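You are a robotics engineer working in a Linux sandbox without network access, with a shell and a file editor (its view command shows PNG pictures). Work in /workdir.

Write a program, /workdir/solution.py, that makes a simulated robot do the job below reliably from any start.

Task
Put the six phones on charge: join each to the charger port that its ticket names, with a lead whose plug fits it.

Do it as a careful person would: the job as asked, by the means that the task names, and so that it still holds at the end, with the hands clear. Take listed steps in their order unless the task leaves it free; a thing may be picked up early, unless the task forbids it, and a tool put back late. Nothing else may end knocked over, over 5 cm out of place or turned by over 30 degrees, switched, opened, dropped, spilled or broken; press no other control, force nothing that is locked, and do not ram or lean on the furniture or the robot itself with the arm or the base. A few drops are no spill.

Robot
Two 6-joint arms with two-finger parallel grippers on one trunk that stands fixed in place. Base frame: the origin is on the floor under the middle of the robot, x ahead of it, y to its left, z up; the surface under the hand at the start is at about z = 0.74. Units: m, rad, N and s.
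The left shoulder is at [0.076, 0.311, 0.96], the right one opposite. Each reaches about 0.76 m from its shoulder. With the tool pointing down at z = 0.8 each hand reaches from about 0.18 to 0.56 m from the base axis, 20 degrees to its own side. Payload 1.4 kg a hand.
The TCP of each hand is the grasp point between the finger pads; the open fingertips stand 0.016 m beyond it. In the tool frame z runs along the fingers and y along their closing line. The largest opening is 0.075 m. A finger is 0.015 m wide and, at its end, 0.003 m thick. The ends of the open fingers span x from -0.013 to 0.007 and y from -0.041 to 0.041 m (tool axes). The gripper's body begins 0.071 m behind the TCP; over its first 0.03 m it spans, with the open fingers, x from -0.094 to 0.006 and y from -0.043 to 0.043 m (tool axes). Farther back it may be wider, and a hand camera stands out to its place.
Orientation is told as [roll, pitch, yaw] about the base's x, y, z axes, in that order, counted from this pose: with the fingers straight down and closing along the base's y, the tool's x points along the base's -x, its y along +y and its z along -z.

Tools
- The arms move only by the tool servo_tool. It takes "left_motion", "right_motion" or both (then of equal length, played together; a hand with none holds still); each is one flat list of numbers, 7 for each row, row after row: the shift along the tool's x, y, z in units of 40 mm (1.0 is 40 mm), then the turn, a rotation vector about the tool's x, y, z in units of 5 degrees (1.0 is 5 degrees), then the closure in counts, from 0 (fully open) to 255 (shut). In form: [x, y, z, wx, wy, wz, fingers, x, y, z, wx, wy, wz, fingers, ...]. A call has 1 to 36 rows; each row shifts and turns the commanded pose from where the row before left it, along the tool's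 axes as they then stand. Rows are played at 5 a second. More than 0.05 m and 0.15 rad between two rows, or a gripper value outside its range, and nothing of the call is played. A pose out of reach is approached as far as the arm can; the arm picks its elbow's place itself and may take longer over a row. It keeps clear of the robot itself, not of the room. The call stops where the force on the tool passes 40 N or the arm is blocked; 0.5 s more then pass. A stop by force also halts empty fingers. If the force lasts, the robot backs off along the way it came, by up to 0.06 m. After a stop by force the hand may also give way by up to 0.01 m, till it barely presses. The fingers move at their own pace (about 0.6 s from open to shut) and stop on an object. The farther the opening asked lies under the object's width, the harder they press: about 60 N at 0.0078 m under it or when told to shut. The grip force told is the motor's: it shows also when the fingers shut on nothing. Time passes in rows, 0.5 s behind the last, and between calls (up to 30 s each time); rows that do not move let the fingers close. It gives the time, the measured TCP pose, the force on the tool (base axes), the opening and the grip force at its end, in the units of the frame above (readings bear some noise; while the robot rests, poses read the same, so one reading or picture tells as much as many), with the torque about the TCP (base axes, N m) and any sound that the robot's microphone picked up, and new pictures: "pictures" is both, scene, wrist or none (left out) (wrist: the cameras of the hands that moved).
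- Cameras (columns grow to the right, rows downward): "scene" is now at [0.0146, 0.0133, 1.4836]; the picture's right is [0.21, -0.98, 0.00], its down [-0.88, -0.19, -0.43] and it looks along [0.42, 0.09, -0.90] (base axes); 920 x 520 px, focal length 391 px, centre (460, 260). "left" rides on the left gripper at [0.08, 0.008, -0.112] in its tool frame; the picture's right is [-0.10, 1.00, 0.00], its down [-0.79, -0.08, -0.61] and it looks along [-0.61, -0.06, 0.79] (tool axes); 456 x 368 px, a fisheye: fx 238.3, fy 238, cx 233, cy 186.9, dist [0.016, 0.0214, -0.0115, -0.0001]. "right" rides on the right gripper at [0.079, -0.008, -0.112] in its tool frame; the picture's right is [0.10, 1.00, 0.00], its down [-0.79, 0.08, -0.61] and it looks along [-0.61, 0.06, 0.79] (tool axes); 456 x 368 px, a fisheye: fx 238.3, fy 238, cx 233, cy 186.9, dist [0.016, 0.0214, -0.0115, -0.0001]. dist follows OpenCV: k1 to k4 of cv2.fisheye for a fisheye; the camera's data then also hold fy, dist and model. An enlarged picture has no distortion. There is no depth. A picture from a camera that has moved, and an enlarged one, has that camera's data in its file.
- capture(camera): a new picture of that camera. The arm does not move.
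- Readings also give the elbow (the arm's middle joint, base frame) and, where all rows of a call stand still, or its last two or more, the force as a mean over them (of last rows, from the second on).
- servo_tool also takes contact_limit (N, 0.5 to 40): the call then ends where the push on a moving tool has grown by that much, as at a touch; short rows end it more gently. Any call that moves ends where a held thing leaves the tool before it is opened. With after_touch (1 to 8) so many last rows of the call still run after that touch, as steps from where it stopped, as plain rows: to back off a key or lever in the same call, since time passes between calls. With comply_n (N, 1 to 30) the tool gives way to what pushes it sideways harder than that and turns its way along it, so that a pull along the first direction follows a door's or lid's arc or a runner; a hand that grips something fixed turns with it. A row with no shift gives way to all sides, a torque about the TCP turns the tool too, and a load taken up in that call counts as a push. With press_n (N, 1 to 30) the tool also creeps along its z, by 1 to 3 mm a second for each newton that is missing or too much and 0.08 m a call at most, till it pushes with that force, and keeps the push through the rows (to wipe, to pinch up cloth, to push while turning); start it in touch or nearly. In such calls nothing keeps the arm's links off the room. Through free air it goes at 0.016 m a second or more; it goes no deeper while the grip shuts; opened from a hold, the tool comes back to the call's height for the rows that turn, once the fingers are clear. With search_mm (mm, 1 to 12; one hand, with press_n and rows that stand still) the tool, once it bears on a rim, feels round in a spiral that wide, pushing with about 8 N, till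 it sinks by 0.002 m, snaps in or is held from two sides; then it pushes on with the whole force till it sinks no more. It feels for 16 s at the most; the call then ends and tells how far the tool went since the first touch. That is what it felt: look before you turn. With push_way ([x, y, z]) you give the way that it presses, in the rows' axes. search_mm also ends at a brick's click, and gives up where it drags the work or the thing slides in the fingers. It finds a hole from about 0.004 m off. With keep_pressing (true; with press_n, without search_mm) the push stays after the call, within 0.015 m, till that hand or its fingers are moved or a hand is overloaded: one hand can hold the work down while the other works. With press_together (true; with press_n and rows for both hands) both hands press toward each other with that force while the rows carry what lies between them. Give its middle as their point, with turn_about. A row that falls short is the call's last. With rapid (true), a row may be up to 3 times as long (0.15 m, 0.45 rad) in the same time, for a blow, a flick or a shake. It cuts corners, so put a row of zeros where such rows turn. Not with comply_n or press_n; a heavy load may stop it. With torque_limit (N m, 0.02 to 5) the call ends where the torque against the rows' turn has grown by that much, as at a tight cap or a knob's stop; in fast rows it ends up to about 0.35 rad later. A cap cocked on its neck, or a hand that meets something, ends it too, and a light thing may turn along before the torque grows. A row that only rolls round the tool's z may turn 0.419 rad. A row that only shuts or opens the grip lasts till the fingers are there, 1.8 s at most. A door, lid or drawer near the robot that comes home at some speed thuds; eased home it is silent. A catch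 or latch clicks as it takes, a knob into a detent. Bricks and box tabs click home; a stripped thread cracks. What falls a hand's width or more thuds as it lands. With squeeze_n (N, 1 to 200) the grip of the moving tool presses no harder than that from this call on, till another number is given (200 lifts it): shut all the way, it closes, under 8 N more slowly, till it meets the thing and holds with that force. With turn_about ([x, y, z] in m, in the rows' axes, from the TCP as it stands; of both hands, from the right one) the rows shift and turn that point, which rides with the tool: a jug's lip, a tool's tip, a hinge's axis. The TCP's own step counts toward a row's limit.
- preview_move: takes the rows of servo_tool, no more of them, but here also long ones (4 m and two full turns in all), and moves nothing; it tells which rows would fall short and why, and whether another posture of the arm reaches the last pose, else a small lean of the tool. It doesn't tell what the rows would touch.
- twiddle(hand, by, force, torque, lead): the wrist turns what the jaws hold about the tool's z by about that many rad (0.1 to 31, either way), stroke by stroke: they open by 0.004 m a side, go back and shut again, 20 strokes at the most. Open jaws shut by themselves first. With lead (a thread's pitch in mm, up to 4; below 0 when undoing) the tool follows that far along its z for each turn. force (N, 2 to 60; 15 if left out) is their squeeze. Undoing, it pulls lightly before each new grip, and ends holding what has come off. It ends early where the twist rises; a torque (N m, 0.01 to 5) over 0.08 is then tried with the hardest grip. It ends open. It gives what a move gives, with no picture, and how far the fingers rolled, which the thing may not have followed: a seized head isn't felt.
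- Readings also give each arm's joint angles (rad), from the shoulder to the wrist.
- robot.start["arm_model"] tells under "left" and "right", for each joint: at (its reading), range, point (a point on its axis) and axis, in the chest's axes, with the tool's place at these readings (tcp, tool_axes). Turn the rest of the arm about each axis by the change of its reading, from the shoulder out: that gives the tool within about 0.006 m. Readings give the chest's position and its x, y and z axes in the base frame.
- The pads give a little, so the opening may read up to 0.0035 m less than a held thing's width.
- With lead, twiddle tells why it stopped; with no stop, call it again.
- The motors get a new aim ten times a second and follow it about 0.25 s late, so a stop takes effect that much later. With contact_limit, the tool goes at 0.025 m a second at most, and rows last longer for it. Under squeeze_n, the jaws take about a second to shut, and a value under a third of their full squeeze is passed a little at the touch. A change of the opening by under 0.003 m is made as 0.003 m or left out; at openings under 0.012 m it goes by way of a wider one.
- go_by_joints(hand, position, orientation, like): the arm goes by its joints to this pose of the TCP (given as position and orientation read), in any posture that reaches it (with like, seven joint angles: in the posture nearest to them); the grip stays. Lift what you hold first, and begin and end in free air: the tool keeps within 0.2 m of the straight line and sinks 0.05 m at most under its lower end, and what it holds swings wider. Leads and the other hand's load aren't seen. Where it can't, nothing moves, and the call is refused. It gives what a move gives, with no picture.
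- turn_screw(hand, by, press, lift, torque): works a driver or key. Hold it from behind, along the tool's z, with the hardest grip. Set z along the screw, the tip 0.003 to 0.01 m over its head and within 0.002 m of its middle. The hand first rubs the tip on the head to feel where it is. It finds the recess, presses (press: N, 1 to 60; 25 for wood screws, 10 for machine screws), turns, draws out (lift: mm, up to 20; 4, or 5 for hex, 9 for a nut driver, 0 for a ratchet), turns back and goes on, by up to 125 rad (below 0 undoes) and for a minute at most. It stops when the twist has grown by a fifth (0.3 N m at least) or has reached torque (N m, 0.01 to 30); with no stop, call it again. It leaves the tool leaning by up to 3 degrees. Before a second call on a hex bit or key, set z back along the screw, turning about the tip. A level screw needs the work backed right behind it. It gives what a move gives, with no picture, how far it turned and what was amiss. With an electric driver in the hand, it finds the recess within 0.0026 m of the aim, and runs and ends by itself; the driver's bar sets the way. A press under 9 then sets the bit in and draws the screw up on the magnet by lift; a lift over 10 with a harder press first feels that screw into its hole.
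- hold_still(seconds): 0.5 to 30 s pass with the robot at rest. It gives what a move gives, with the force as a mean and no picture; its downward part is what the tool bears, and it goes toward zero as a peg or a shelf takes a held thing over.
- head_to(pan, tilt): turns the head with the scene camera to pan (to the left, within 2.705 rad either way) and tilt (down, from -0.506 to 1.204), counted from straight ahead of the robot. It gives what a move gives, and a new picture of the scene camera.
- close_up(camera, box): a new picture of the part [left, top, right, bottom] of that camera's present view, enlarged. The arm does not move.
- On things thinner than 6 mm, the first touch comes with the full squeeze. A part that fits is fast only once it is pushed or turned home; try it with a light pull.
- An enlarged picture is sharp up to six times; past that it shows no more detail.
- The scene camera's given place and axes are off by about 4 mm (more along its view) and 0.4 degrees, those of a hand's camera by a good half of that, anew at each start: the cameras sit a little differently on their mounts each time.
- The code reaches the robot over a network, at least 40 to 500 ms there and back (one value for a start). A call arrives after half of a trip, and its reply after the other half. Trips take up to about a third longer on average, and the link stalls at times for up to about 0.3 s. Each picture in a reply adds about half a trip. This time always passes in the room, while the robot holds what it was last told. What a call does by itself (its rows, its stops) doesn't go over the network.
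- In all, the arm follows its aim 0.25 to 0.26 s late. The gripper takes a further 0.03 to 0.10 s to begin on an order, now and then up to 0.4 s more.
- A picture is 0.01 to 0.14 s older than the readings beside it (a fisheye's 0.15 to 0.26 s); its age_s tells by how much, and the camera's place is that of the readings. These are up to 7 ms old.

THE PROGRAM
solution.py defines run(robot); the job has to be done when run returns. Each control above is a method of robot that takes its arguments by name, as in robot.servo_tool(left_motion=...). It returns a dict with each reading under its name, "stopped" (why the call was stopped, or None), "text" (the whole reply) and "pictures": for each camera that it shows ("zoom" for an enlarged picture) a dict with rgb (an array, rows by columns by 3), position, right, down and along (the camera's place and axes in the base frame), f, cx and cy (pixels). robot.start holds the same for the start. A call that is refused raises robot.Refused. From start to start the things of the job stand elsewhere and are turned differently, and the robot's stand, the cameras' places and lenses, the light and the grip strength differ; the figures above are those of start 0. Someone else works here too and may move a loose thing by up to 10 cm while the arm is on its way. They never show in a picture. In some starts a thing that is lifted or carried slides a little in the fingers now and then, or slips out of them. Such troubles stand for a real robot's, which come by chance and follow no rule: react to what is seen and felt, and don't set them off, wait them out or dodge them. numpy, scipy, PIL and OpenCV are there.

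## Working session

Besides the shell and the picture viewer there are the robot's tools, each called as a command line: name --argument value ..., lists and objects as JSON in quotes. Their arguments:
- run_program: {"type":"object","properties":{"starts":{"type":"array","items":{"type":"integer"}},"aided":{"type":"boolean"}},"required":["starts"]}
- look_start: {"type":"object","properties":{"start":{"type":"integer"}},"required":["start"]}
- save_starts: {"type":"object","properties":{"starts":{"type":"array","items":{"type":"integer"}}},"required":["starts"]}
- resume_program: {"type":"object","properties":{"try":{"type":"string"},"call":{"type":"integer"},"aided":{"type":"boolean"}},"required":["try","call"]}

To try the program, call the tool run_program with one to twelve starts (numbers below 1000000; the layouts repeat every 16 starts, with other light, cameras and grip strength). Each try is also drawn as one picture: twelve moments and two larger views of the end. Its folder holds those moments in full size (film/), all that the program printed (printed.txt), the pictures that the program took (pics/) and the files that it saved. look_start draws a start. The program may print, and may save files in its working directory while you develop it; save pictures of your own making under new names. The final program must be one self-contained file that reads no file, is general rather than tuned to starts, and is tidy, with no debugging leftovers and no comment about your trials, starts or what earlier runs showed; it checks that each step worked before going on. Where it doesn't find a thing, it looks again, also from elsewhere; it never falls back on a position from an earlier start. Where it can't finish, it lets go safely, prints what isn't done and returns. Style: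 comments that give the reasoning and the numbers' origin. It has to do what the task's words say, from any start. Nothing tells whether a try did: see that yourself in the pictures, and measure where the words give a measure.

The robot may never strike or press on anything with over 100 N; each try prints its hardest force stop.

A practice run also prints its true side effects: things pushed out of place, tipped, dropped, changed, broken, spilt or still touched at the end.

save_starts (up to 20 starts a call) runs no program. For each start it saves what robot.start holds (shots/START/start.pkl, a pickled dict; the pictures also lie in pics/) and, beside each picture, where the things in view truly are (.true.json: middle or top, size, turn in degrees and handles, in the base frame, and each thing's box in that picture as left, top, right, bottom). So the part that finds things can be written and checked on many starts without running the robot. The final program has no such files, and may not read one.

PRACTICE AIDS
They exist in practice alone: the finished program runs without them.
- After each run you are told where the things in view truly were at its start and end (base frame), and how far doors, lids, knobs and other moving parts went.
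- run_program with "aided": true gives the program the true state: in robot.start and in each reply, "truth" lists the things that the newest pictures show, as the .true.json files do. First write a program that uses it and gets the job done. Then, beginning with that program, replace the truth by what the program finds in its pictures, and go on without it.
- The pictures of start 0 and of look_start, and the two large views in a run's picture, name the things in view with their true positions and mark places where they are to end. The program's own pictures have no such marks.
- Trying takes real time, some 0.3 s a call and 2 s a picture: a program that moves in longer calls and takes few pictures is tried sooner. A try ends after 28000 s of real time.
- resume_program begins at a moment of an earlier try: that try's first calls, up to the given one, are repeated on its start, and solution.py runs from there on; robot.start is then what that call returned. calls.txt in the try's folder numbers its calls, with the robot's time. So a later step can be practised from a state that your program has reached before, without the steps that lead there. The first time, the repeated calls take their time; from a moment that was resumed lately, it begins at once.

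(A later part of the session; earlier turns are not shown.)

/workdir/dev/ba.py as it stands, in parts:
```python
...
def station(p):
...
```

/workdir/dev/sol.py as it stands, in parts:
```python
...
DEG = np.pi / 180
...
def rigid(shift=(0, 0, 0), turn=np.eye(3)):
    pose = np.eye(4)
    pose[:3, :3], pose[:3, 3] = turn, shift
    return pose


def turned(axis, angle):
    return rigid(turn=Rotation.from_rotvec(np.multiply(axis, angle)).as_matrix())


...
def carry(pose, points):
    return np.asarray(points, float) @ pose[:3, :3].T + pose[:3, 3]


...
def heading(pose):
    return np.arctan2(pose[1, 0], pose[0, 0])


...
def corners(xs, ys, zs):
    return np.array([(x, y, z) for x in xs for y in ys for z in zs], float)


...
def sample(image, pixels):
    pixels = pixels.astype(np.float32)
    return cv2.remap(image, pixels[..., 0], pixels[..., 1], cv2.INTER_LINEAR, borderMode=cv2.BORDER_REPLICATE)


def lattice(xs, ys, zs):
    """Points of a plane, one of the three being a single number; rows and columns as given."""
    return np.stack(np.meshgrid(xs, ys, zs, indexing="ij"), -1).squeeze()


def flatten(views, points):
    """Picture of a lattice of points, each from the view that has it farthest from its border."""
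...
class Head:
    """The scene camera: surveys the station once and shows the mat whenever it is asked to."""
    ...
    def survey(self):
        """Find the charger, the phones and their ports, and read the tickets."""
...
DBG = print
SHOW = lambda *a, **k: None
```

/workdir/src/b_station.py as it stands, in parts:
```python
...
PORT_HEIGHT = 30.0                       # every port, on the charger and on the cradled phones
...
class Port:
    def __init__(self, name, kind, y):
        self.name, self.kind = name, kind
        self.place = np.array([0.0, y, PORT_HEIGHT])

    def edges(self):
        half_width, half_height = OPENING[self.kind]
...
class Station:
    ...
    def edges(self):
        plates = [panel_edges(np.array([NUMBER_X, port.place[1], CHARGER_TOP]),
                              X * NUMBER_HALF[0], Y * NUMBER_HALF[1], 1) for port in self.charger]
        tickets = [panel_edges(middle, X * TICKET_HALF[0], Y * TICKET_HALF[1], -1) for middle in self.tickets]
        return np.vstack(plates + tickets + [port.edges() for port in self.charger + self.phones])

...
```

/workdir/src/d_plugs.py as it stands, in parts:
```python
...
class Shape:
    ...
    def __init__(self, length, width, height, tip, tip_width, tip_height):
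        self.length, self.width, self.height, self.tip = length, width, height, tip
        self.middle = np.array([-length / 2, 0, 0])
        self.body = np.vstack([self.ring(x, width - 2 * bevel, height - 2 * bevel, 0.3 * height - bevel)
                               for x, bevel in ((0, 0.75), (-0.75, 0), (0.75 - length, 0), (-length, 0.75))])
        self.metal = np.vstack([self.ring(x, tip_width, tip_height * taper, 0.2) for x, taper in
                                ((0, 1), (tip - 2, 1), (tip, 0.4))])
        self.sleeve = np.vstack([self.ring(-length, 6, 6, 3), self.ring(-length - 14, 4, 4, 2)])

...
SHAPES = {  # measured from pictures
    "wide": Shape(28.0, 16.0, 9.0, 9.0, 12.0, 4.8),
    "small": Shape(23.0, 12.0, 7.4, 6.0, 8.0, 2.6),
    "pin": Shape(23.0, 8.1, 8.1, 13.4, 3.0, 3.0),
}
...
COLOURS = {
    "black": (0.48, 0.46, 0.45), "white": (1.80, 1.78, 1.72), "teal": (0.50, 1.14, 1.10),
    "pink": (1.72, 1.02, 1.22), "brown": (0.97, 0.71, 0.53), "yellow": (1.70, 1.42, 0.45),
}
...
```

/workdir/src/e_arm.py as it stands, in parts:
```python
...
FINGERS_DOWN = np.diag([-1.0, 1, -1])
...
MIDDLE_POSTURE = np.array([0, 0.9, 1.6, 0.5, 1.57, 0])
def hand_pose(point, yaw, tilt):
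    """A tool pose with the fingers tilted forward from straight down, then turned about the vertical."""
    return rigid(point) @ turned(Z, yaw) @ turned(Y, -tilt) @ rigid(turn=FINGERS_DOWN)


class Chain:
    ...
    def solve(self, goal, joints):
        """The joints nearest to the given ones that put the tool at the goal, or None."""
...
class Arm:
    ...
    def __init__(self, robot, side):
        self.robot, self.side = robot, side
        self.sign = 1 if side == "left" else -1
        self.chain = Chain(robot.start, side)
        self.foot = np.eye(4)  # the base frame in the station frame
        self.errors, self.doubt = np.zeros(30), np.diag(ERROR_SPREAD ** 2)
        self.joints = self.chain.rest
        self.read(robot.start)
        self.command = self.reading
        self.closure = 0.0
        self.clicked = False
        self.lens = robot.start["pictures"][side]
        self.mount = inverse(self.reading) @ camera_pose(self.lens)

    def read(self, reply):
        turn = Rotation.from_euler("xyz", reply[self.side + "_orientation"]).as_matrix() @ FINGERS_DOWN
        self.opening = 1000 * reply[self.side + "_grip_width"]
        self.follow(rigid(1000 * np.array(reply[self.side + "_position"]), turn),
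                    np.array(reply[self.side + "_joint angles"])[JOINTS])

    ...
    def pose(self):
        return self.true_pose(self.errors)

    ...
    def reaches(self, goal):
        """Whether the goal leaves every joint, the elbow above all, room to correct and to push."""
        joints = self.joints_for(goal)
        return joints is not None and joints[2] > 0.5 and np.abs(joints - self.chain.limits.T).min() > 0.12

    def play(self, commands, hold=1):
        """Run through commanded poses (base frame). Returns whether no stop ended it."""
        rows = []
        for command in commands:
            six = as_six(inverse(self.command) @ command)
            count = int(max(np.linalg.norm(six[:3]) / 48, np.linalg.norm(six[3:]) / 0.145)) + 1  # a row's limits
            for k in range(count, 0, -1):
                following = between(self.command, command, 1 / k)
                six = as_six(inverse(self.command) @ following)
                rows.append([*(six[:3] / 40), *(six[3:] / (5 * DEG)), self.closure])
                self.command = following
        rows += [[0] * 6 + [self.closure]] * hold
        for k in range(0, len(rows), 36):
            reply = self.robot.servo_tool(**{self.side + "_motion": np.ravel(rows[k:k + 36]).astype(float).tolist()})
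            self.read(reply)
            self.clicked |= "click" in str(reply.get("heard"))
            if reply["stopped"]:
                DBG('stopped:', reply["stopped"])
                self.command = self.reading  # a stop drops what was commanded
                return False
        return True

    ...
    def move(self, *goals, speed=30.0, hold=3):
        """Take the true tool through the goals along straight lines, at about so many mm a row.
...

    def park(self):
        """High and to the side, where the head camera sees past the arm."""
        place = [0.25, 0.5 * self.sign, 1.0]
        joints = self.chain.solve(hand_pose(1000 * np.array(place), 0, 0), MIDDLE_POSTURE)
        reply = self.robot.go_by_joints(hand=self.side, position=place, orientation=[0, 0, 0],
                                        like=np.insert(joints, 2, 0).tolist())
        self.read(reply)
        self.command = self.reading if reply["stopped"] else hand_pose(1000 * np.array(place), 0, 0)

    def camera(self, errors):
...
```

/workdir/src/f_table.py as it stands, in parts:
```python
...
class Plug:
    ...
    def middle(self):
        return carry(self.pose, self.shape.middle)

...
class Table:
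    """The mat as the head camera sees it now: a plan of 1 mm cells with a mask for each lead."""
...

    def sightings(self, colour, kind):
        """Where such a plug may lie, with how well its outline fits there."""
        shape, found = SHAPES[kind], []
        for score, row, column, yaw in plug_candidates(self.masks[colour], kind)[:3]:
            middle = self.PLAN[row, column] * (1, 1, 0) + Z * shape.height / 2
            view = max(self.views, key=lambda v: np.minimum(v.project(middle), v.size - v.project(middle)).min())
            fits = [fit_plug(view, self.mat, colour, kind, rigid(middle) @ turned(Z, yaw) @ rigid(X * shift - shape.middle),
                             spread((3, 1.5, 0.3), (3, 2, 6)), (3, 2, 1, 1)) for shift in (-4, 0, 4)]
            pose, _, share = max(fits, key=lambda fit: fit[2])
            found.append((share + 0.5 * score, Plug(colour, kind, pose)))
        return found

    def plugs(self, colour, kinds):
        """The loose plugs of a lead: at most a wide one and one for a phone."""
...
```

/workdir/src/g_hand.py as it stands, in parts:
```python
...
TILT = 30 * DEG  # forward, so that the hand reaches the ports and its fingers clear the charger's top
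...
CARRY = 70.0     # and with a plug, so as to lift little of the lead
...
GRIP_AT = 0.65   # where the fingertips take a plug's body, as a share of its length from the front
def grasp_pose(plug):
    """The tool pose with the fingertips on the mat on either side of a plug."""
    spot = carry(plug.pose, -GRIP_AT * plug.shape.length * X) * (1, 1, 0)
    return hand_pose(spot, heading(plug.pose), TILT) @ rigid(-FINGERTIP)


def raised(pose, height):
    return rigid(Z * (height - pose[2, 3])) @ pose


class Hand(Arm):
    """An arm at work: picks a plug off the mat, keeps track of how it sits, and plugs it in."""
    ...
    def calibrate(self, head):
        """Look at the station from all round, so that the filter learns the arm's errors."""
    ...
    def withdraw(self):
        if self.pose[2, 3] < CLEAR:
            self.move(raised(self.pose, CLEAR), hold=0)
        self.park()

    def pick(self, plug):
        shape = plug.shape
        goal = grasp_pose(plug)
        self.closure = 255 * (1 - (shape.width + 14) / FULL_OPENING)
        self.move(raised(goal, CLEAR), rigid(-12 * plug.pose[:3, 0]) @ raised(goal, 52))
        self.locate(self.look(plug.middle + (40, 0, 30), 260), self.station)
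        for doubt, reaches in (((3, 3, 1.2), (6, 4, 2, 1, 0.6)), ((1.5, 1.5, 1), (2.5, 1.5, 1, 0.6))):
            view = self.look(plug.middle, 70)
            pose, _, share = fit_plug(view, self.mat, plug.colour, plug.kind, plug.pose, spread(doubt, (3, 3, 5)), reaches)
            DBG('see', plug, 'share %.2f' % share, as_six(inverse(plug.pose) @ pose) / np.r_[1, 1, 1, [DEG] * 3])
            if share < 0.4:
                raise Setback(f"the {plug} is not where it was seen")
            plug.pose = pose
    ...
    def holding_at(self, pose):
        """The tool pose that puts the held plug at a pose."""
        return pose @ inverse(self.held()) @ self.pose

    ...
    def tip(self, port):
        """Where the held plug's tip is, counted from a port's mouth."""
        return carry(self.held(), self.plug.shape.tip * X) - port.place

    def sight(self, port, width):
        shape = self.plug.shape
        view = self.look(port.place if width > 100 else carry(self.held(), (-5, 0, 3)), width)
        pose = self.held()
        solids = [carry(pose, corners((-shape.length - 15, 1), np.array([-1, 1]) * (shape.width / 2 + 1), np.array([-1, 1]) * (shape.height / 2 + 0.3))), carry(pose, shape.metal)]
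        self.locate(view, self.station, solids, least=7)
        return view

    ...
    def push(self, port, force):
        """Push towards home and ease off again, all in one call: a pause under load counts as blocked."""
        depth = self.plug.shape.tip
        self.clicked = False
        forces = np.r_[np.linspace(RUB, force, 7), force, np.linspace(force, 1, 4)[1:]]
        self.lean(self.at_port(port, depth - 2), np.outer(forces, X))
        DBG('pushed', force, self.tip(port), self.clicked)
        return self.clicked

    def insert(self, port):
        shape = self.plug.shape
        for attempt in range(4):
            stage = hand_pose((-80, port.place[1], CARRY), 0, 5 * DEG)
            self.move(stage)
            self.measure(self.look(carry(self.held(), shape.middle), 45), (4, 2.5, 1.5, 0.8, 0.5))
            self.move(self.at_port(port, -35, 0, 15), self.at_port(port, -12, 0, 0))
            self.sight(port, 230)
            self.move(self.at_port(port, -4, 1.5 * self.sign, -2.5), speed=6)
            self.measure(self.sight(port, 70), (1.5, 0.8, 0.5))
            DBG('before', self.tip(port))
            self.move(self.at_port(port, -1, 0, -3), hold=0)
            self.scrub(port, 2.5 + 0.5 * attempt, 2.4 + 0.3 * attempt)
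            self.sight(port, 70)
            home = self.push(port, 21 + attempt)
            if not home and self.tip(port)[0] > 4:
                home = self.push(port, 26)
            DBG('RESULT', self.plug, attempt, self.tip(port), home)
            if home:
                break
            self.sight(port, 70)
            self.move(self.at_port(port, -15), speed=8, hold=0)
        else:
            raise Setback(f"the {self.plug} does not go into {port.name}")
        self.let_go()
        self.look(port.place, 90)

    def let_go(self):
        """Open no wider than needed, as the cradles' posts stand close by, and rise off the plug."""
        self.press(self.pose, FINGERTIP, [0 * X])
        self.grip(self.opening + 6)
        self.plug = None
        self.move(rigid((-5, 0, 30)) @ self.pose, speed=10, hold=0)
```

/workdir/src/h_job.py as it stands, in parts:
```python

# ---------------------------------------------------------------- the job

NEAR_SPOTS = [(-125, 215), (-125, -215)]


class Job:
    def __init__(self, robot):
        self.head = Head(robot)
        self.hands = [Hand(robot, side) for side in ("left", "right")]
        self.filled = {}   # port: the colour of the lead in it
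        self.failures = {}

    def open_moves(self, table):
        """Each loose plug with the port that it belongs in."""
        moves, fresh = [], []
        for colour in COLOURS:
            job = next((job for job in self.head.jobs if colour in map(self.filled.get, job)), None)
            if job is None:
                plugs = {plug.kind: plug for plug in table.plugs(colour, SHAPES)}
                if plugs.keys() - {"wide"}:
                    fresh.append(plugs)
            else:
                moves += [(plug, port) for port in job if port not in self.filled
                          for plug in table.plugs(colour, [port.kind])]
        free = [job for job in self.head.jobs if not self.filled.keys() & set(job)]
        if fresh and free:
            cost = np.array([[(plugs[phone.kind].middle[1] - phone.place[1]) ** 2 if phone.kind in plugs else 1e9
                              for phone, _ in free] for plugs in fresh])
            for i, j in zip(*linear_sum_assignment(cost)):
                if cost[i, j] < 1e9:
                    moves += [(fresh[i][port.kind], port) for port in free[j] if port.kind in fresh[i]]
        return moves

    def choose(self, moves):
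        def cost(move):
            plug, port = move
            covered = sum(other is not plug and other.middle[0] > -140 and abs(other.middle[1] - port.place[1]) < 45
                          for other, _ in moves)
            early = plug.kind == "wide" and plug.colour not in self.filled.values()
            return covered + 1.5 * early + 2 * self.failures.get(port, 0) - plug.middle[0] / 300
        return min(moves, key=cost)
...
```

```bash
cd /workdir; python3 - <<'E'
import re
def sub(f,a,b,n=1):
    s=open(f).read(); assert a in s,(f,a); open(f,'w').write(s.replace(a,b,n))
f='src/e_arm.py'
sub(f,"        self.clicked = False\n","        self.heard = set()\n        self.in_step = False  # whether self.command is known to be the robot's own\n")
sub(f,'''self.clicked |= "click" in str(reply.get("heard"))''','''self.heard |= {sound for sound in ("snap", "pop") if sound in str(reply.get("heard"))}
            if reply.get("heard"): DBG('heard', reply["heard"])''')
sub(f,"self.command = self.reading  # a stop drops what was commanded","self.command, self.in_step = self.reading, False  # a stop drops what was commanded")
sub(f,'''    def park(self):
        """High and to the side, where the head camera sees past the arm."""
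        place = [0.25, 0.5 * self.sign, 1.0]
        joints = self.chain.solve(hand_pose(1000 * np.array(place), 0, 0), MIDDLE_POSTURE)
        reply = self.robot.go_by_joints(hand=self.side, position=place, orientation=[0, 0, 0],
                                        like=np.insert(joints, 2, 0).tolist())
        self.read(reply)
        self.command = self.reading if reply["stopped"] else hand_pose(1000 * np.array(place), 0, 0)
''','''    def jump(self, pose):
        """Go to a pose in free air (base frame). Unlike rows, this sets the command outright."""
        joints = self.chain.solve(pose, MIDDLE_POSTURE)
        angles = Rotation.from_matrix(pose[:3, :3] @ FINGERS_DOWN).as_euler("xyz")
        reply = self.robot.go_by_joints(hand=self.side, position=(pose[:3, 3] / 1000).tolist(),
                                        orientation=angles.tolist(), like=np.insert(joints, 2, 0).tolist())
        self.read(reply)
        self.in_step = not reply["stopped"]
        self.command = pose if self.in_step else self.reading

    def park(self):
        """High and to the side, where the head camera sees past the arm."""
        self.jump(hand_pose((250, 500 * self.sign, 1000), 0, 0))
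''')
f='src/b_station.py'
sub(f,"        self.place = np.array([0.0, y, PORT_HEIGHT])\n","        self.place = np.array([0.0, y, PORT_HEIGHT])\n        self.colour = None  # of the lead that is plugged in\n")
sub(f,"[port.edges() for port in self.charger + self.phones])","[port.edges() for port in self.charger + self.phones if not port.colour])")
f='src/f_table.py'
sub(f,'''    def sightings(''','''        for port in head.station.phones + head.station.charger:
            if port.colour:
                self.masks[port.colour] *= 1 - self.shadow(carry(rigid(port.place), SHAPES[port.kind].hull))

    def shadow(self, solid):
        """The cells of the plan that a convex solid hides."""
        eye = self.views[0].pose[:3, 3]
        cells = eye + (solid - eye) * (self.PLAN[0, 0, 2] - eye[2]) / (solid[:, 2:] - eye[2]) - self.PLAN[0, 0]
        mask = np.zeros(self.PLAN.shape[:2], np.uint8)
        return cv2.fillConvexPoly(mask, cv2.convexHull(cells[:, 1::-1].round().astype(np.int32)), 1)

    def clutter(self, plug, back):
        """How many square mm of leads lie where the fingers take a plug so far behind its front."""
        half = plug.shape.width / 2
        spots = lattice(np.arange(-10, 11) - back, np.r_[-np.arange(2.5, 13) - half, np.arange(2.5, 13) + half], 0)
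        cells = (carry(plug.pose, spots) - self.PLAN[0, 0])[..., 1::-1]
        return sum(sample(mask, cells).sum() for mask in self.masks.values())

    def sightings(''')
sub(f,"= 0\n\n        for port","= 0\n        for port")
f='src/d_plugs.py'
sub(f,'''        self.sleeve =''','''        self.hull = corners((-length - 4, 1), (-width / 2 - 2, width / 2 + 2), (-height / 2 - 2, height / 2 + 2))
        self.sleeve =''')
f='src/g_hand.py'
sub(f,'''        self.clicked = False
''','''        self.heard.discard("snap")
''')
sub(f,'''self.tip(port), self.clicked)
        return self.clicked''','''self.tip(port))
        return "snap" in self.heard''')
sub(f,'''            self.sight(port, 70)
            home = self.push(port, 21 + attempt)
            if not home and self.tip(port)[0] > 4:
                home = self.push(port, 26)
''','''            home = self.push(port, 21 + attempt)
''')
sub(f,'''            self.move(stage)
''','''            self.move(stage)
            if not self.in_step:
                self.jump(self.command)
''')
sub(f,'''    def let_go(self):''','''    def put_down(self, place, yaw):
        """Lay the held plug on the mat with its middle at a place."""
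        shape = self.plug.shape
        goal = self.holding_at(rigid((*place[:2], shape.height / 2)) @ turned(Z, yaw) @ rigid(-shape.middle))
        self.move(raised(self.pose, CARRY), raised(goal, CARRY), raised(goal, 30), goal, speed=20)
        self.let_go()

    def let_go(self):''')
sub(f,'''        shape = plug.shape
        goal = grasp_pose(plug)
''','''        shape = plug.shape
        goal = grasp_pose(plug)
        self.park()
''')
open('src/h_job.py','w').write('''

# ---------------------------------------------------------------- the job

NEAR_SPOTS = [(-125, 215), (-125, -215)]


class Job:
    def __init__(self, robot):
        self.head = Head(robot)
        self.hands = [Hand(robot, side) for side in ("left", "right")]
        self.leads = {}  # colour: the two ports that it is to join
        self.failures = {}

    def share_out(self, table):
        """Give each phone a lead that fits it, so that the leads have the least way to go."""
        cost = np.full((len(COLOURS), len(self.head.jobs)), 1e3)
        for i, colour in enumerate(COLOURS):
            found = {kind: table.sightings(colour, kind) for kind in SHAPES}
            wide = max(found["wide"], key=lambda pair: pair[0])[1]
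            for j, (phone, port) in enumerate(self.head.jobs):
                for quality, plug in found[phone.kind]:
                    if np.linalg.norm(plug.middle - wide.middle) > 15:
                        way = (plug.middle[1] - phone.place[1]) ** 2 + (wide.middle[1] - port.place[1]) ** 2
                        cost[i, j] = min(cost[i, j], way / 1e7 - quality)
        self.leads = {list(COLOURS)[i]: self.head.jobs[j] for i, j in zip(*linear_sum_assignment(cost))}
        DBG({colour: job[0].name for colour, job in self.leads.items()})

    def open_moves(self, table):
        """Each loose plug with the port that it belongs in."""
        moves = []
        for colour, job in self.leads.items():
            ports = {port.kind: port for port in job if not port.colour}
            moves += [(plug, ports[plug.kind]) for plug in table.plugs(colour, ports)] if ports else []
        return moves

    def able(self, plug, port):
        hands = sorted(self.hands, key=lambda hand: -hand.sign * (plug.middle[1] + port.place[1]))
        return [hand for hand in hands if hand.reaches(grasp_pose(plug)) and hand.reaches(hand_pose(port.place + (-18, 0, 12), 0, TILT))]

    def choose(self, table, moves):
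        def cost(move):
            plug, port = move
            others = [other for other, _ in moves if other is not plug]
            covered = sum(other.middle[0] > -140 and abs(other.middle[1] - port.place[1]) < 45 for other in others)
            last = any(end.colour for end in self.leads[plug.colour])
            ends = sorted(end.place[1] for end in self.leads[plug.colour])
            spanned = last * sum(ends[0] < other.middle[1] < ends[1] for other in others)
            clutter = table.clutter(plug, GRIP_AT * plug.shape.length)
            total = covered + 0.5 * spanned + 2 * self.failures.get(port, 0) - plug.middle[0] / 300 + 10 * (clutter > 10) + 100 * (not self.able(plug, port))
            DBG('   option', plug, covered, spanned, 'clutter %.0f' % clutter, 'total %.1f' % total)
            return total
        return min(moves, key=cost)

    def work(self):
        for hand in self.hands:
            hand.park()
        self.head.survey()
        self.share_out(Table(self.head, NEAR_SPOTS))
        for hand in self.hands:
            hand.calibrate(self.head)
            hand.withdraw()
        for _ in range(17):
            table = Table(self.head, NEAR_SPOTS)
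            SHOW('image', 'plan', flatten(table.views, lattice(np.arange(-330.0, 60), np.arange(-460.0, 460), 5))[::-1, ::-1])
            moves = self.open_moves(table)
            if not moves:
                break
            plug, port = self.choose(table, moves)
            hands = self.able(plug, port)
            DBG('MOVE', plug, plug.middle.round(), round(heading(plug.pose) / DEG), port.name, [hand.side for hand in hands])
            if not hands or self.failures.get(port, 0) > 1:
                break
            hand = hands[0]
            try:
                hand.pick(plug)
                hand.insert(port)
                port.colour = plug.colour
            except Setback as setback:
                DBG('SETBACK', setback)
                self.failures[port] = self.failures.get(port, 0) + 1
                if hand.plug:
                    hand.put_down(plug.middle, np.clip(heading(plug.pose), -0.5, 0.5))
            hand.withdraw()
        DBG('DONE', sum(bool(port.colour) for job in self.head.jobs for port in job))


def run(robot):
    Job(robot).work()
''')
E
python3 dev/build.py; python3 dev/replay.py runs/024_start3 2>&1 | tail -5
```

```text
diverged at 8: close_up vs servo_tool
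```

run_program --starts '[3,0,1,2]'

```text
start 3: the program ran to its end; ended at 882 s after 646 calls; force stops 0; side effects: none; picture: runs/025_start3/film.png
truly, at the start (base frame, m): white lead middle [0.354, 0.02, 0.744]; white wide plug middle [0.498, -0.008, 0.744], turned -109.0 degrees; white small plug middle [0.477, -0.046, 0.744], turned -106.0 degrees; black lead middle [0.358, 0.369, 0.742]; black wide plug middle [0.498, 0.394, 0.744], turned -88.0 degrees; black pin plug middle [0.504, 0.352, 0.744], turned -88.0 degrees; yellow lead middle [0.301, -0.305, 0.742]; yellow wide plug middle [0.407, -0.209, 0.744], turned -56.0 degrees; yellow small plug middle [0.431, -0.244, 0.744], turned -56.0 degrees; teal lead middle [0.331, 0.234, 0.742]; teal wide plug middle [0.469, 0.198, 0.744], turned -113.0 degrees; teal small plug middle [0.453, 0.159, 0.744], turned -113.0 degrees; pink lead middle [0.296, 0.034, 0.743]; pink wide plug middle [0.428, 0.087, 0.744], turned -77.0 degrees; pink small plug middle [0.44, 0.049, 0.744], turned -76.0 degrees; brown lead middle [0.261, -0.032, 0.742]
truly, at the end (base frame, m): white lead middle [0.406, -0.018, 0.752]; white wide plug middle [0.53, 0.105, 0.771], turned -90.0 degrees; white small plug middle [0.531, -0.146, 0.772], turned -90.0 degrees; black lead middle [0.429, 0.138, 0.752]; black wide plug middle [0.53, 0.003, 0.772], turned -90.0 degrees; black pin plug middle [0.535, 0.272, 0.772], turned -90.0 degrees; yellow lead middle [0.399, -0.134, 0.753]; yellow wide plug middle [0.53, -0.031, 0.772], turned -90.0 degrees; yellow small plug middle [0.532, -0.234, 0.772], turned -90.0 degrees; teal lead middle [0.434, 0.215, 0.752]; teal wide plug middle [0.53, 0.071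, 0.772], turned -90.0 degrees; teal small plug middle [0.532, 0.36, 0.772], turned -90.0 degrees; pink lead middle [0.422, 0.053, 0.757]; pink wide plug middle [0.53, -0.065, 0.772], turned -90.0 degrees; pink small plug middle [0.532, 0.185, 0.772], turned -90.0 degrees; brown lead middle [0.38, -0.165, 0.749]
3. 161.  37.] n 102 share 0.94 d [ 0.17 -1.47  0.22] [-0.03 -0.13 -0.16] sig [1.13 1.07 1.14]
[607] locate left at [-34. 166.  36.] n 18 share 0.62 d [ 0.1  -1.1   0.25] [-0.05 -0.06 -0.14] sig [1.11 0.95 1.11]
[607] in hand share 0.98 [ 0.   -0.    0.1   0.24 -0.46 -0.04] sd [1.38 0.18 0.41 1.11 0.73 0.7 ]
[607] before [-7.03  0.45 -2.69]
[609] scrub 2.5 -2.4 [ 0.04  2.89 -2.17] [3.5 0.8 0. ]
[610] scrub -2.5 -1.8 [-1.06 -1.12 -2.56] [ 3.5  -0.8  -0.03]
[611] scrub 2.5 -1.2 [-0.07  2.86 -1.67] [3.5  0.74 0.08]
[612] scrub -2.5 -0.6 [-0.91 -1.48 -1.39] [ 3.5  -1.01  0.15]
[613] scrub 2.5 0.0 [ 0.23  2.29 -1.25] [3.5  0.69 0.27]
[614] scrub -2.5 0.6 [-0.7  -2.56 -0.51] [ 3.5  -1.16  0.46]
[615] scrub 2.5 1.2 [ 0.24  0.93 -0.33] [3.5  0.72 0.62]
[616] scrub -2.5 1.8 [-0.54 -3.33  0.13] [ 3.5  -1.15  0.85]
[617] scrub 2.5 2.4 [0.32 1.13 0.14] [3.5  0.95 1.1 ]
[618] pushed 21 [-1.07 -0.53 -2.74]
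[618] RESULT pink small plug 0 [-1.07 -0.53 -2.74] False
[619] locate left at [-28. 165.  37.] n 18 share 1.00 d [ 0.27 -0.49  0.34] [-0.05 -0.09 -0.04] sig [1.11 1.08 1.12]
[622] in hand share 0.91 [-0.07 -0.   -0.01  0.15 -0.22  0.01] sd [1.39 0.18 0.42 0.99 0.72 0.66]
[624] locate left at [-41. 163.  39.] n 113 share 0.97 d [-0.14 -1.1   0.02] [ 0.01 -0.07 -0.13] sig [1.12 1.07 1.12]
[626] locate left at [-33. 166.  36.] n 29 share 1.00 d [-0.04 -0.72  0.02] [-0.03 -0.02 -0.09] sig [1.09 0.86 1.1 ]
[626] in hand share 0.98 [ 0.05  0.01  0.08  0.11 -0.17 -0.  ] sd [1.39 0.18 0.42 0.91 0.71 0.62]
[626] before [-6.36  0.48 -3.26]
[628] scrub 3.0 -2.7 [ 0.13  0.41 -1.13] [3.5 0.8 0. ]
[629] scrub -3.0 -2.1 [-1.23 -3.2  -1.76] [ 3.5  -0.8  -0.24]
[630] scrub 3.0 -1.5 [ 0.17  1.2  -0.87] [ 3.5   1.19 -0.29]
[631] scrub -3.0 -0.9 [-0.99 -2.55 -1.07] [ 3.5  -0.77 -0.38]
[632] scrub 3.0 -0.3 [ 0.11  5.32 -0.79] [ 3.5   1.46 -0.35]
[633] scrub -3.0 0.3 [-0.88  0.23 -0.4 ] [ 3.5  -0.84 -0.28]
[634] scrub 3.0 0.9 [ 0.48  4.13 -0.2 ] [ 3.5   1.11 -0.18]
[635] scrub -3.0 1.5 [-0.18 -3.38  3.69] [ 3.5  -1.32 -0.01]
[636] scrub 3.0 2.1 [0.59 1.68 3.11] [ 3.5   0.94 -0.34]
[637] scrub -3.0 2.7 [-0.35 -3.49  2.85] [ 3.5  -1.26 -0.49]
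[638] heard snap
[638] pushed 22 [ 5.56 -0.63  1.08]
[638] RESULT pink small plug 1 [ 5.56 -0.63  1.08] True
[646] brown [('wide', 0.93, [-149.0, 41.0], 65)]
[646]    option brown wide plug 0 0 clutter 119 total 14.5
[646] MOVE brown wide plug [-149.   41.    4.] 65 charger port 3 ['right']
[646] DONE 11
T 751.362752199173

start 0: the program crashed; ended at 662 s after 480 calls; force stops 1, the hardest at 40 N; side effects: none; picture: runs/025_start0/film.png
truly, at the start (base frame, m): white lead middle [0.346, -0.005, 0.742]; white wide plug middle [0.488, -0.022, 0.744], turned -105.0 degrees; white small plug middle [0.478, -0.062, 0.744], turned -105.0 degrees; black lead middle [0.37, 0.342, 0.742]; black wide plug middle [0.514, 0.342, 0.744], turned -98.0 degrees; black pin plug middle [0.511, 0.3, 0.744], turned -98.0 degrees; yellow lead middle [0.37, -0.192, 0.742]; yellow wide plug middle [0.514, -0.171, 0.744], turned -112.0 degrees; yellow small plug middle [0.499, -0.21, 0.744], turned -112.0 degrees; teal lead middle [0.333, 0.289, 0.743]; teal wide plug middle [0.468, 0.248, 0.744], turned -110.0 degrees; teal small plug middle [0.455, 0.208, 0.744], turned -117.0 degrees; pink lead middle [0.301, 0.136, 0.742]; pink wide plug middle [0.433, 0.081, 0.744], turned -121.0 degrees; pink small plug middle [0.412, 0.044, 0.744], turned -121.0 degrees; brown lead middle [0.275, -0.083, 0.742]
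truly, at the end (base frame, m): white lead middle [0.408, 0.0, 0.752]; white wide plug middle [0.528, 0.106, 0.771], turned -93.0 degrees; white small plug middle [0.53, -0.144, 0.771], turned -98.0 degrees; black lead middle [0.429, 0.14, 0.755]; black wide plug middle [0.53, 0.003, 0.772], turned -91.0 degrees; black pin plug middle [0.535, 0.272, 0.772], turned -90.0 degrees; yellow lead middle [0.402, -0.152, 0.754]; yellow wide plug middle [0.531, -0.031, 0.772], turned -90.0 degrees; yellow small plug middle [0.532, -0.234, 0.772], turned -90.0 degrees; teal lead middle [0.433, 0.215, 0.761]; teal wide plug middle [0.53, 0.072, 0.775], turned -94.0 degrees; teal small plug middle [0.532, 0.36, 0.772], turned -90.0 degrees; pink lead middle [0.401, 0.113, 0.753]; pink wide plug middle [0.495, 0.093, 0.761], turned -88.0 degrees; pink small plug middle [0.531, 0.186, 0.772], turned -90.0 degrees; brown lead middle [0.359, -0.252, 0.747]
ed 21 [7.39 0.29 0.39]
[459] RESULT teal wide plug 0 [7.39 0.29 0.39] True
[467] pink [('wide', 1.21, [-36.0, 55.0], -47), ('wide', 1.21, [-36.0, 55.0], -47), ('wide', 0.45, [-118.0, 101.0], 163)]
[467] brown [('wide', 1.2, [-126.0, -115.0], 28), ('wide', 1.11, [-125.0, -115.0], -152)]
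[467]    option pink wide plug 1 0 clutter 207 total 13.1
[467]    option brown wide plug 1 0 clutter 23 total 13.4
[467] MOVE pink wide plug [-36.  55.   5.] -47 charger port 6 ['left']
[470] locate left at [-50.  69.  54.] n 130 share 1.00 d [-0.1  -0.35 -0.  ] [ 0.06 -0.01 -0.1 ] sig [1.14 1.13 1.15]
[471] see pink wide plug share 0.81 [-1.3   0.69 -1.14 -1.15  3.19  0.97]
[473] see pink wide plug share 0.83 [ 0.56 -2.07  0.16 -0.3   0.17 -0.24]
[476] down [-2.32 -0.3  -2.79  0.06 -0.19 -0.01] z 3.5860470678773773
[477] grip 14.9
[478] in hand share 0.69 [-5.71  0.11 -2.08 -0.91 -0.14 -0.25] sd [1.23 0.25 0.44 1.19 0.74 0.59]
[479] SETBACK out of reach
[480] stopped: stopped in row 3 (left hand): the force on the tool passed its limit at 40 N (the readings are from after the stop); the commanded pose is now the measured one
Traceback (most recent call last):
  File "/workdir/dev/sol.py", line 1178, in work
    hand.insert(port)
    ~~~~~~~~~~~^^^^^^
  File "/workdir/dev/sol.py", line 1067, in insert
    self.move(stage)
    ~~~~~~~~~^^^^^^^
  File "/workdir/dev/sol.py", line 724, in move
    raise Setback("out of reach")
sol.Setback: out of reach

During handling of the above exception, another exception occurred:

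Traceback (most recent call last):
  File "solution.py", line 7, in run
    sol.run(robot)
    ~~~~~~~^^^^^^^
  File "/workdir/dev/sol.py", line 1190, in run
    Job(robot).work()
    ~~~~~~~~~~~~~~~^^
  File "/workdir/dev/sol.py", line 1184, in work
    hand.put_down(plug.middle, np.clip(heading(plug.pose), -0.5, 0.5))
    ~~~~~~~~~~~~~^^^^^^^^^^^^^^^^^^^^^^^^^^^^^^^^^^^^^^^^^^^^^^^^^^^^^
  File "/workdir/dev/sol.py", line 1093, in put_down
    self.move(raised(self.pose, CARRY), raised(goal, CARRY), raised(goal, 30), goal, speed=20)
    ~~~~~~~~~^^^^^^^^^^^^^^^^^^^^^^^^^^^^^^^^^^^^^^^^^^^^^^^^^^^^^^^^^^^^^^^^^^^^^^^^^^^^^^^^^
  File "/workdir/dev/sol.py", line 729, in move
    raise Setback("the arm was stopped")
sol.Setback: the arm was stopped

start 1: the program ran to its end; ended at 495 s after 300 calls; force stops 0; side effects: none; picture: runs/025_start1/film.png
truly, at the start (base frame, m): white lead middle [0.309, 0.044, 0.742]; white wide plug middle [0.45, 0.021, 0.744], turned -108.0 degrees; white small plug middle [0.438, -0.019, 0.744], turned -108.0 degrees; black lead middle [0.308, 0.218, 0.742]; black wide plug middle [0.422, 0.305, 0.745], turned -64.0 degrees; black pin plug middle [0.446, 0.27, 0.744], turned -62.0 degrees; yellow lead middle [0.32, -0.236, 0.743]; yellow wide plug middle [0.461, -0.241, 0.744], turned -98.0 degrees; yellow small plug middle [0.458, -0.283, 0.744], turned -100.0 degrees; teal lead middle [0.297, 0.246, 0.743]; teal wide plug middle [0.438, 0.21, 0.745], turned -115.0 degrees; teal small plug middle [0.417, 0.169, 0.744], turned -111.0 degrees; pink lead middle [0.365, 0.107, 0.743]; pink wide plug middle [0.494, 0.176, 0.744], turned -94.0 degrees; pink small plug middle [0.492, 0.134, 0.744],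 turned -94.0 degrees; brown lead middle [0.295, -0.193, 0.742]
truly, at the end (base frame, m): white lead middle [0.406, -0.019, 0.753]; white wide plug middle [0.531, 0.105, 0.772], turned -90.0 degrees; white small plug middle [0.532, -0.146, 0.772], turned -90.0 degrees; black lead middle [0.361, 0.243, 0.746]; black wide plug middle [0.429, 0.313, 0.744], turned -85.0 degrees; black pin plug middle [0.535, 0.272, 0.772], turned -90.0 degrees; yellow lead middle [0.4, -0.135, 0.751]; yellow wide plug middle [0.53, -0.031, 0.772], turned -90.0 degrees; yellow small plug middle [0.532, -0.234, 0.772], turned -90.0 degrees; teal lead middle [0.299, 0.252, 0.744]; teal wide plug middle [0.436, 0.209, 0.745], turned -118.0 degrees; teal small plug middle [0.418, 0.171, 0.744], turned -115.0 degrees; pink lead middle [0.361, 0.114, 0.742]; pink wide plug middle [0.491, 0.177, 0.744], turned -92.0 degrees; pink small plug middle [0.491, 0.133, 0.744], turned -99.0 degrees; brown lead middle [0.294, -0.183, 0.743]
, [-50.0, 154.0], -2), ('wide', 0.8, [-56.0, 113.0], 2), ('small', 0.64, [-74.0, 153.0], -173)]
[280] brown [('pin', 1.5, [-104.0, -184.0], 17), ('wide', 1.49, [-123.0, -154.0], 14), ('pin', 0.77, [-119.0, -157.0], 14), ('wide', 0.73, [-105.0, -188.0], 17), ('pin', 0.66, [-132.0, -160.0], -173)]
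[280]    option black wide plug 0 4 clutter 19 total 12.4
[280]    option teal wide plug 0 0 clutter 40 total 10.4
[280]    option teal small plug 0 0 clutter 23 total 10.4
[280]    option pink wide plug 0 0 clutter 6 total 2.2
[280]    option pink small plug 3 0 clutter 23 total 13.2
[280]    option brown pin plug 0 0 clutter 27 total 10.3
[280]    option brown wide plug 0 0 clutter 8 total 4.4
[280] MOVE pink wide plug [-53. 156.   5.] -2 charger port 6 ['left']
[283] locate left at [-77. 158.  51.] n 158 share 1.00 d [0.16 0.7  0.12] [-0.02  0.01  0.11] sig [1.16 1.07 1.06]
[284] see pink wide plug share 1.00 [-0.18  0.4  -0.92 -0.26  0.41 -0.2 ]
[286] see pink wide plug share 1.00 [ 0.63  1.43 -0.19 -0.09  0.15  0.05]
[289] down [ 1.19 -0.62  1.04 -0.1   0.22  0.1 ] z -1.5015014184362592
[290] grip 14.6
[291] in hand share 0.95 [ 0.7   0.11  0.17 -0.26 -0.01  0.06] sd [1.05 0.17 0.45 1.05 0.74 0.5 ]
[292] SETBACK out of reach
[300] black [('wide', 1.45, [-116.0, 291.0], 6), ('wide', 0.4, [-254.0, 243.0], -141), ('wide', 0.36, [-249.0, 247.0], -141)]
[300] teal [('wide', 1.5, [-109.0, 191.0], -29), ('small', 1.5, [-125.0, 152.0], -26), ('wide', 0.9, [-127.0, 155.0], -26), ('small', 0.88, [-107.0, 188.0], -29), ('small', 0.57, [-124.0, 196.0], 161)]
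[300] pink [('wide', 1.49, [-54.0, 156.0], -2), ('wide', 1.49, [-54.0, 156.0], -2), ('wide', 1.49, [-54.0, 156.0], -2), ('small', 1.49, [-53.0, 113.0], -10), ('small', 0.92, [-51.0, 154.0], -2)]
[300] brown [('pin', 1.5, [-104.0, -184.0], 17), ('wide', 1.49, [-123.0, -154.0], 14), ('pin', 0.78, [-119.0, -157.0], 14), ('wide', 0.74, [-105.0, -189.0], 17), ('pin', 0.65, [-132.0, -160.0], -173)]
[300]    option black wide plug 0 4 clutter 20 total 12.4
[300]    option teal wide plug 0 0 clutter 40 total 10.4
[300]    option teal small plug 0 0 clutter 27 total 10.4
[300]    option pink wide plug 0 0 clutter 8 total 4.2
[300]    option pink small plug 3 0 clutter 23 total 13.2
[300]    option brown pin plug 0 0 clutter 30 total 10.3
[300]    option brown wide plug 0 0 clutter 10 total 4.4
[300] MOVE pink wide plug [-54. 156.   5.] -2 charger port 6 ['left']
[300] DONE 5
T 305.89750957489014

start 2: the program ran to its end; ended at 806 s after 556 calls; force stops 0; side effects: none; picture: runs/025_start2/film.png
truly, at the start (base frame, m): white lead middle [0.325, 0.043, 0.743]; white wide plug middle [0.465, 0.013, 0.744], turned -112.0 degrees; white small plug middle [0.451, -0.027, 0.744], turned -111.0 degrees; black lead middle [0.337, 0.402, 0.742]; black wide plug middle [0.468, 0.344, 0.744], turned -122.0 degrees; black pin plug middle [0.449, 0.306, 0.744], turned -122.0 degrees; yellow lead middle [0.273, -0.22, 0.742]; yellow wide plug middle [0.413, -0.247, 0.744], turned -110.0 degrees; yellow small plug middle [0.4, -0.287, 0.744], turned -110.0 degrees; teal lead middle [0.313, 0.187, 0.742]; teal wide plug middle [0.45, 0.231, 0.744], turned -81.0 degrees; teal small plug middle [0.457, 0.189, 0.744], turned -81.0 degrees; pink lead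 middle [0.311, 0.113, 0.743]; pink wide plug middle [0.456, 0.128, 0.744], turned -91.0 degrees; pink small plug middle [0.45, 0.088, 0.744], turned -92.0 degrees; brown lead middle [0.337, -0.193, 0.742]
truly, at the end (base frame, m): white lead middle [0.406, -0.015, 0.751]; white wide plug middle [0.53, 0.105, 0.772], turned -90.0 degrees; white small plug middle [0.532, -0.146, 0.772], turned -90.0 degrees; black lead middle [0.423, 0.133, 0.754]; black wide plug middle [0.53, 0.003, 0.772], turned -91.0 degrees; black pin plug middle [0.535, 0.272, 0.772], turned -90.0 degrees; yellow lead middle [0.403, -0.144, 0.752]; yellow wide plug middle [0.53, -0.031, 0.772], turned -90.0 degrees; yellow small plug middle [0.531, -0.234, 0.771], turned -90.0 degrees; teal lead middle [0.425, 0.044, 0.754]; teal wide plug middle [0.531, 0.071, 0.772], turned -90.0 degrees; teal small plug middle [0.45, 0.192, 0.744], turned -37.0 degrees; pink lead middle [0.404, 0.114, 0.747]; pink wide plug middle [0.503, 0.15, 0.745], turned -101.0 degrees; pink small plug middle [0.532, 0.186, 0.772], turned -90.0 degrees; brown lead middle [0.437, -0.199, 0.75]
 0.55]
[515] before [-4.41  0.07 -2.94]
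[517] scrub 3.0 -2.7 [-0.12  1.75 -1.6 ] [3.5 0.8 0. ]
[518] scrub -3.0 -2.1 [-0.61 -2.98 -1.55] [ 3.5  -0.8  -0.16]
[519] scrub 3.0 -1.5 [-0.3   2.14 -0.54] [ 3.5   0.99 -0.25]
[520] scrub -3.0 -0.9 [-0.49 -4.43 -0.76] [ 3.5  -0.8  -0.39]
[521] scrub 3.0 -0.3 [-0.09  1.16 -0.25] [ 3.5   1.12 -0.41]
[522] scrub -3.0 0.3 [-0.07 -3.24 -0.16] [ 3.5  -0.59 -0.42]
[523] scrub 3.0 0.9 [-0.31  3.16 -0.2 ] [ 3.5   1.39 -0.35]
[524] scrub -3.0 1.5 [-0.17 -2.05  0.15] [ 3.5  -0.55 -0.19]
[525] scrub 3.0 2.1 [0.09 3.42 0.3 ] [3.5  1.37 0.02]
[526] scrub -3.0 2.7 [-0.23 -2.65  0.8 ] [ 3.5  -0.69  0.29]
[527] pushed 22 [-0.25  0.73 -6.12]
[527] RESULT black pin plug 1 [-0.25  0.73 -6.12] False
[528] locate left at [-31. 252.  37.] n 31 share 0.97 d [-0.16 -0.95 -0.19] [-0.08  0.03 -0.12] sig [1.16 1.06 1.05]
[531] in hand share 0.93 [ 0.    0.02  0.01 -0.11 -0.06  0.02] sd [1.08 0.16 0.54 1.79 1.07 0.52]
[533] locate left at [-47. 251.  41.] n 64 share 1.00 d [-0.06 -0.82 -0.  ] [-0.02 -0.01 -0.14] sig [1.16 1.01 1.01]
[535] locate left at [-38. 251.  39.] n 21 share 1.00 d [ 0.18 -0.3   0.18] [-0.05 -0.04 -0.03] sig [1.07 0.51 1.01]
[535] in hand share 0.34 [ 0.04  0.01  0.01 -0.    0.07 -0.01] sd [1.11 0.17 0.57 1.8  1.12 0.53]
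[535] before [-6.49 -1.03 -3.76]
[537] scrub 3.5 -3.0 [-0.28  1.82 -0.73] [3.5 0.8 0. ]
[538] scrub -3.5 -2.4 [-0.57 -2.89 -1.35] [ 3.5  -0.8  -0.34]
[539] scrub 3.5 -1.8 [ 0.04  2.49 -0.95] [ 3.5   1.05 -0.5 ]
[540] scrub -3.5 -1.2 [-0.32 -2.74 -0.68] [ 3.5  -0.89 -0.63]
[541] scrub 3.5 -0.6 [-0.16  2.9  -0.55] [ 3.5  1.2 -0.7]
[542] scrub -3.5 0.0 [-0.42 -4.81 -0.11] [ 3.5  -1.01 -0.71]
[543] scrub 3.5 0.6 [-0.16  3.66 -0.35] [ 3.5   1.29 -0.69]
[544] scrub -3.5 1.2 [-0.45 -2.01  0.04] [ 3.5  -0.81 -0.55]
[545] scrub 3.5 1.8 [-0.16  3.57  0.05] [ 3.5   1.27 -0.38]
[546] scrub -3.5 2.4 [-0.11 -4.56  1.06] [ 3.5  -1.03 -0.12]
[547] scrub 3.5 3.0 [1.6  3.28 4.45] [3.5  1.26 0.08]
[548] heard snap
[548] pushed 23 [12.71 -1.1   1.5 ]
[548] RESULT black pin plug 2 [12.71 -1.1   1.5 ] True
[556] pink [('wide', 1.5, [-42.0, 130.0], -10), ('wide', 0.32, [-93.0, 135.0], -179), ('wide', 0.27, [-85.0, 142.0], 169)]
[556] brown [('wide', 1.47, [-23.0, -219.0], 36)]
[556]    option pink wide plug 0 0 clutter 15 total 14.1
[556]    option brown wide plug 0 0 clutter 26 total 14.1
[556] MOVE brown wide plug [ -23. -219.    5.] 36 charger port 3 ['right']
[556] DONE 10
T 596.526976108551
```

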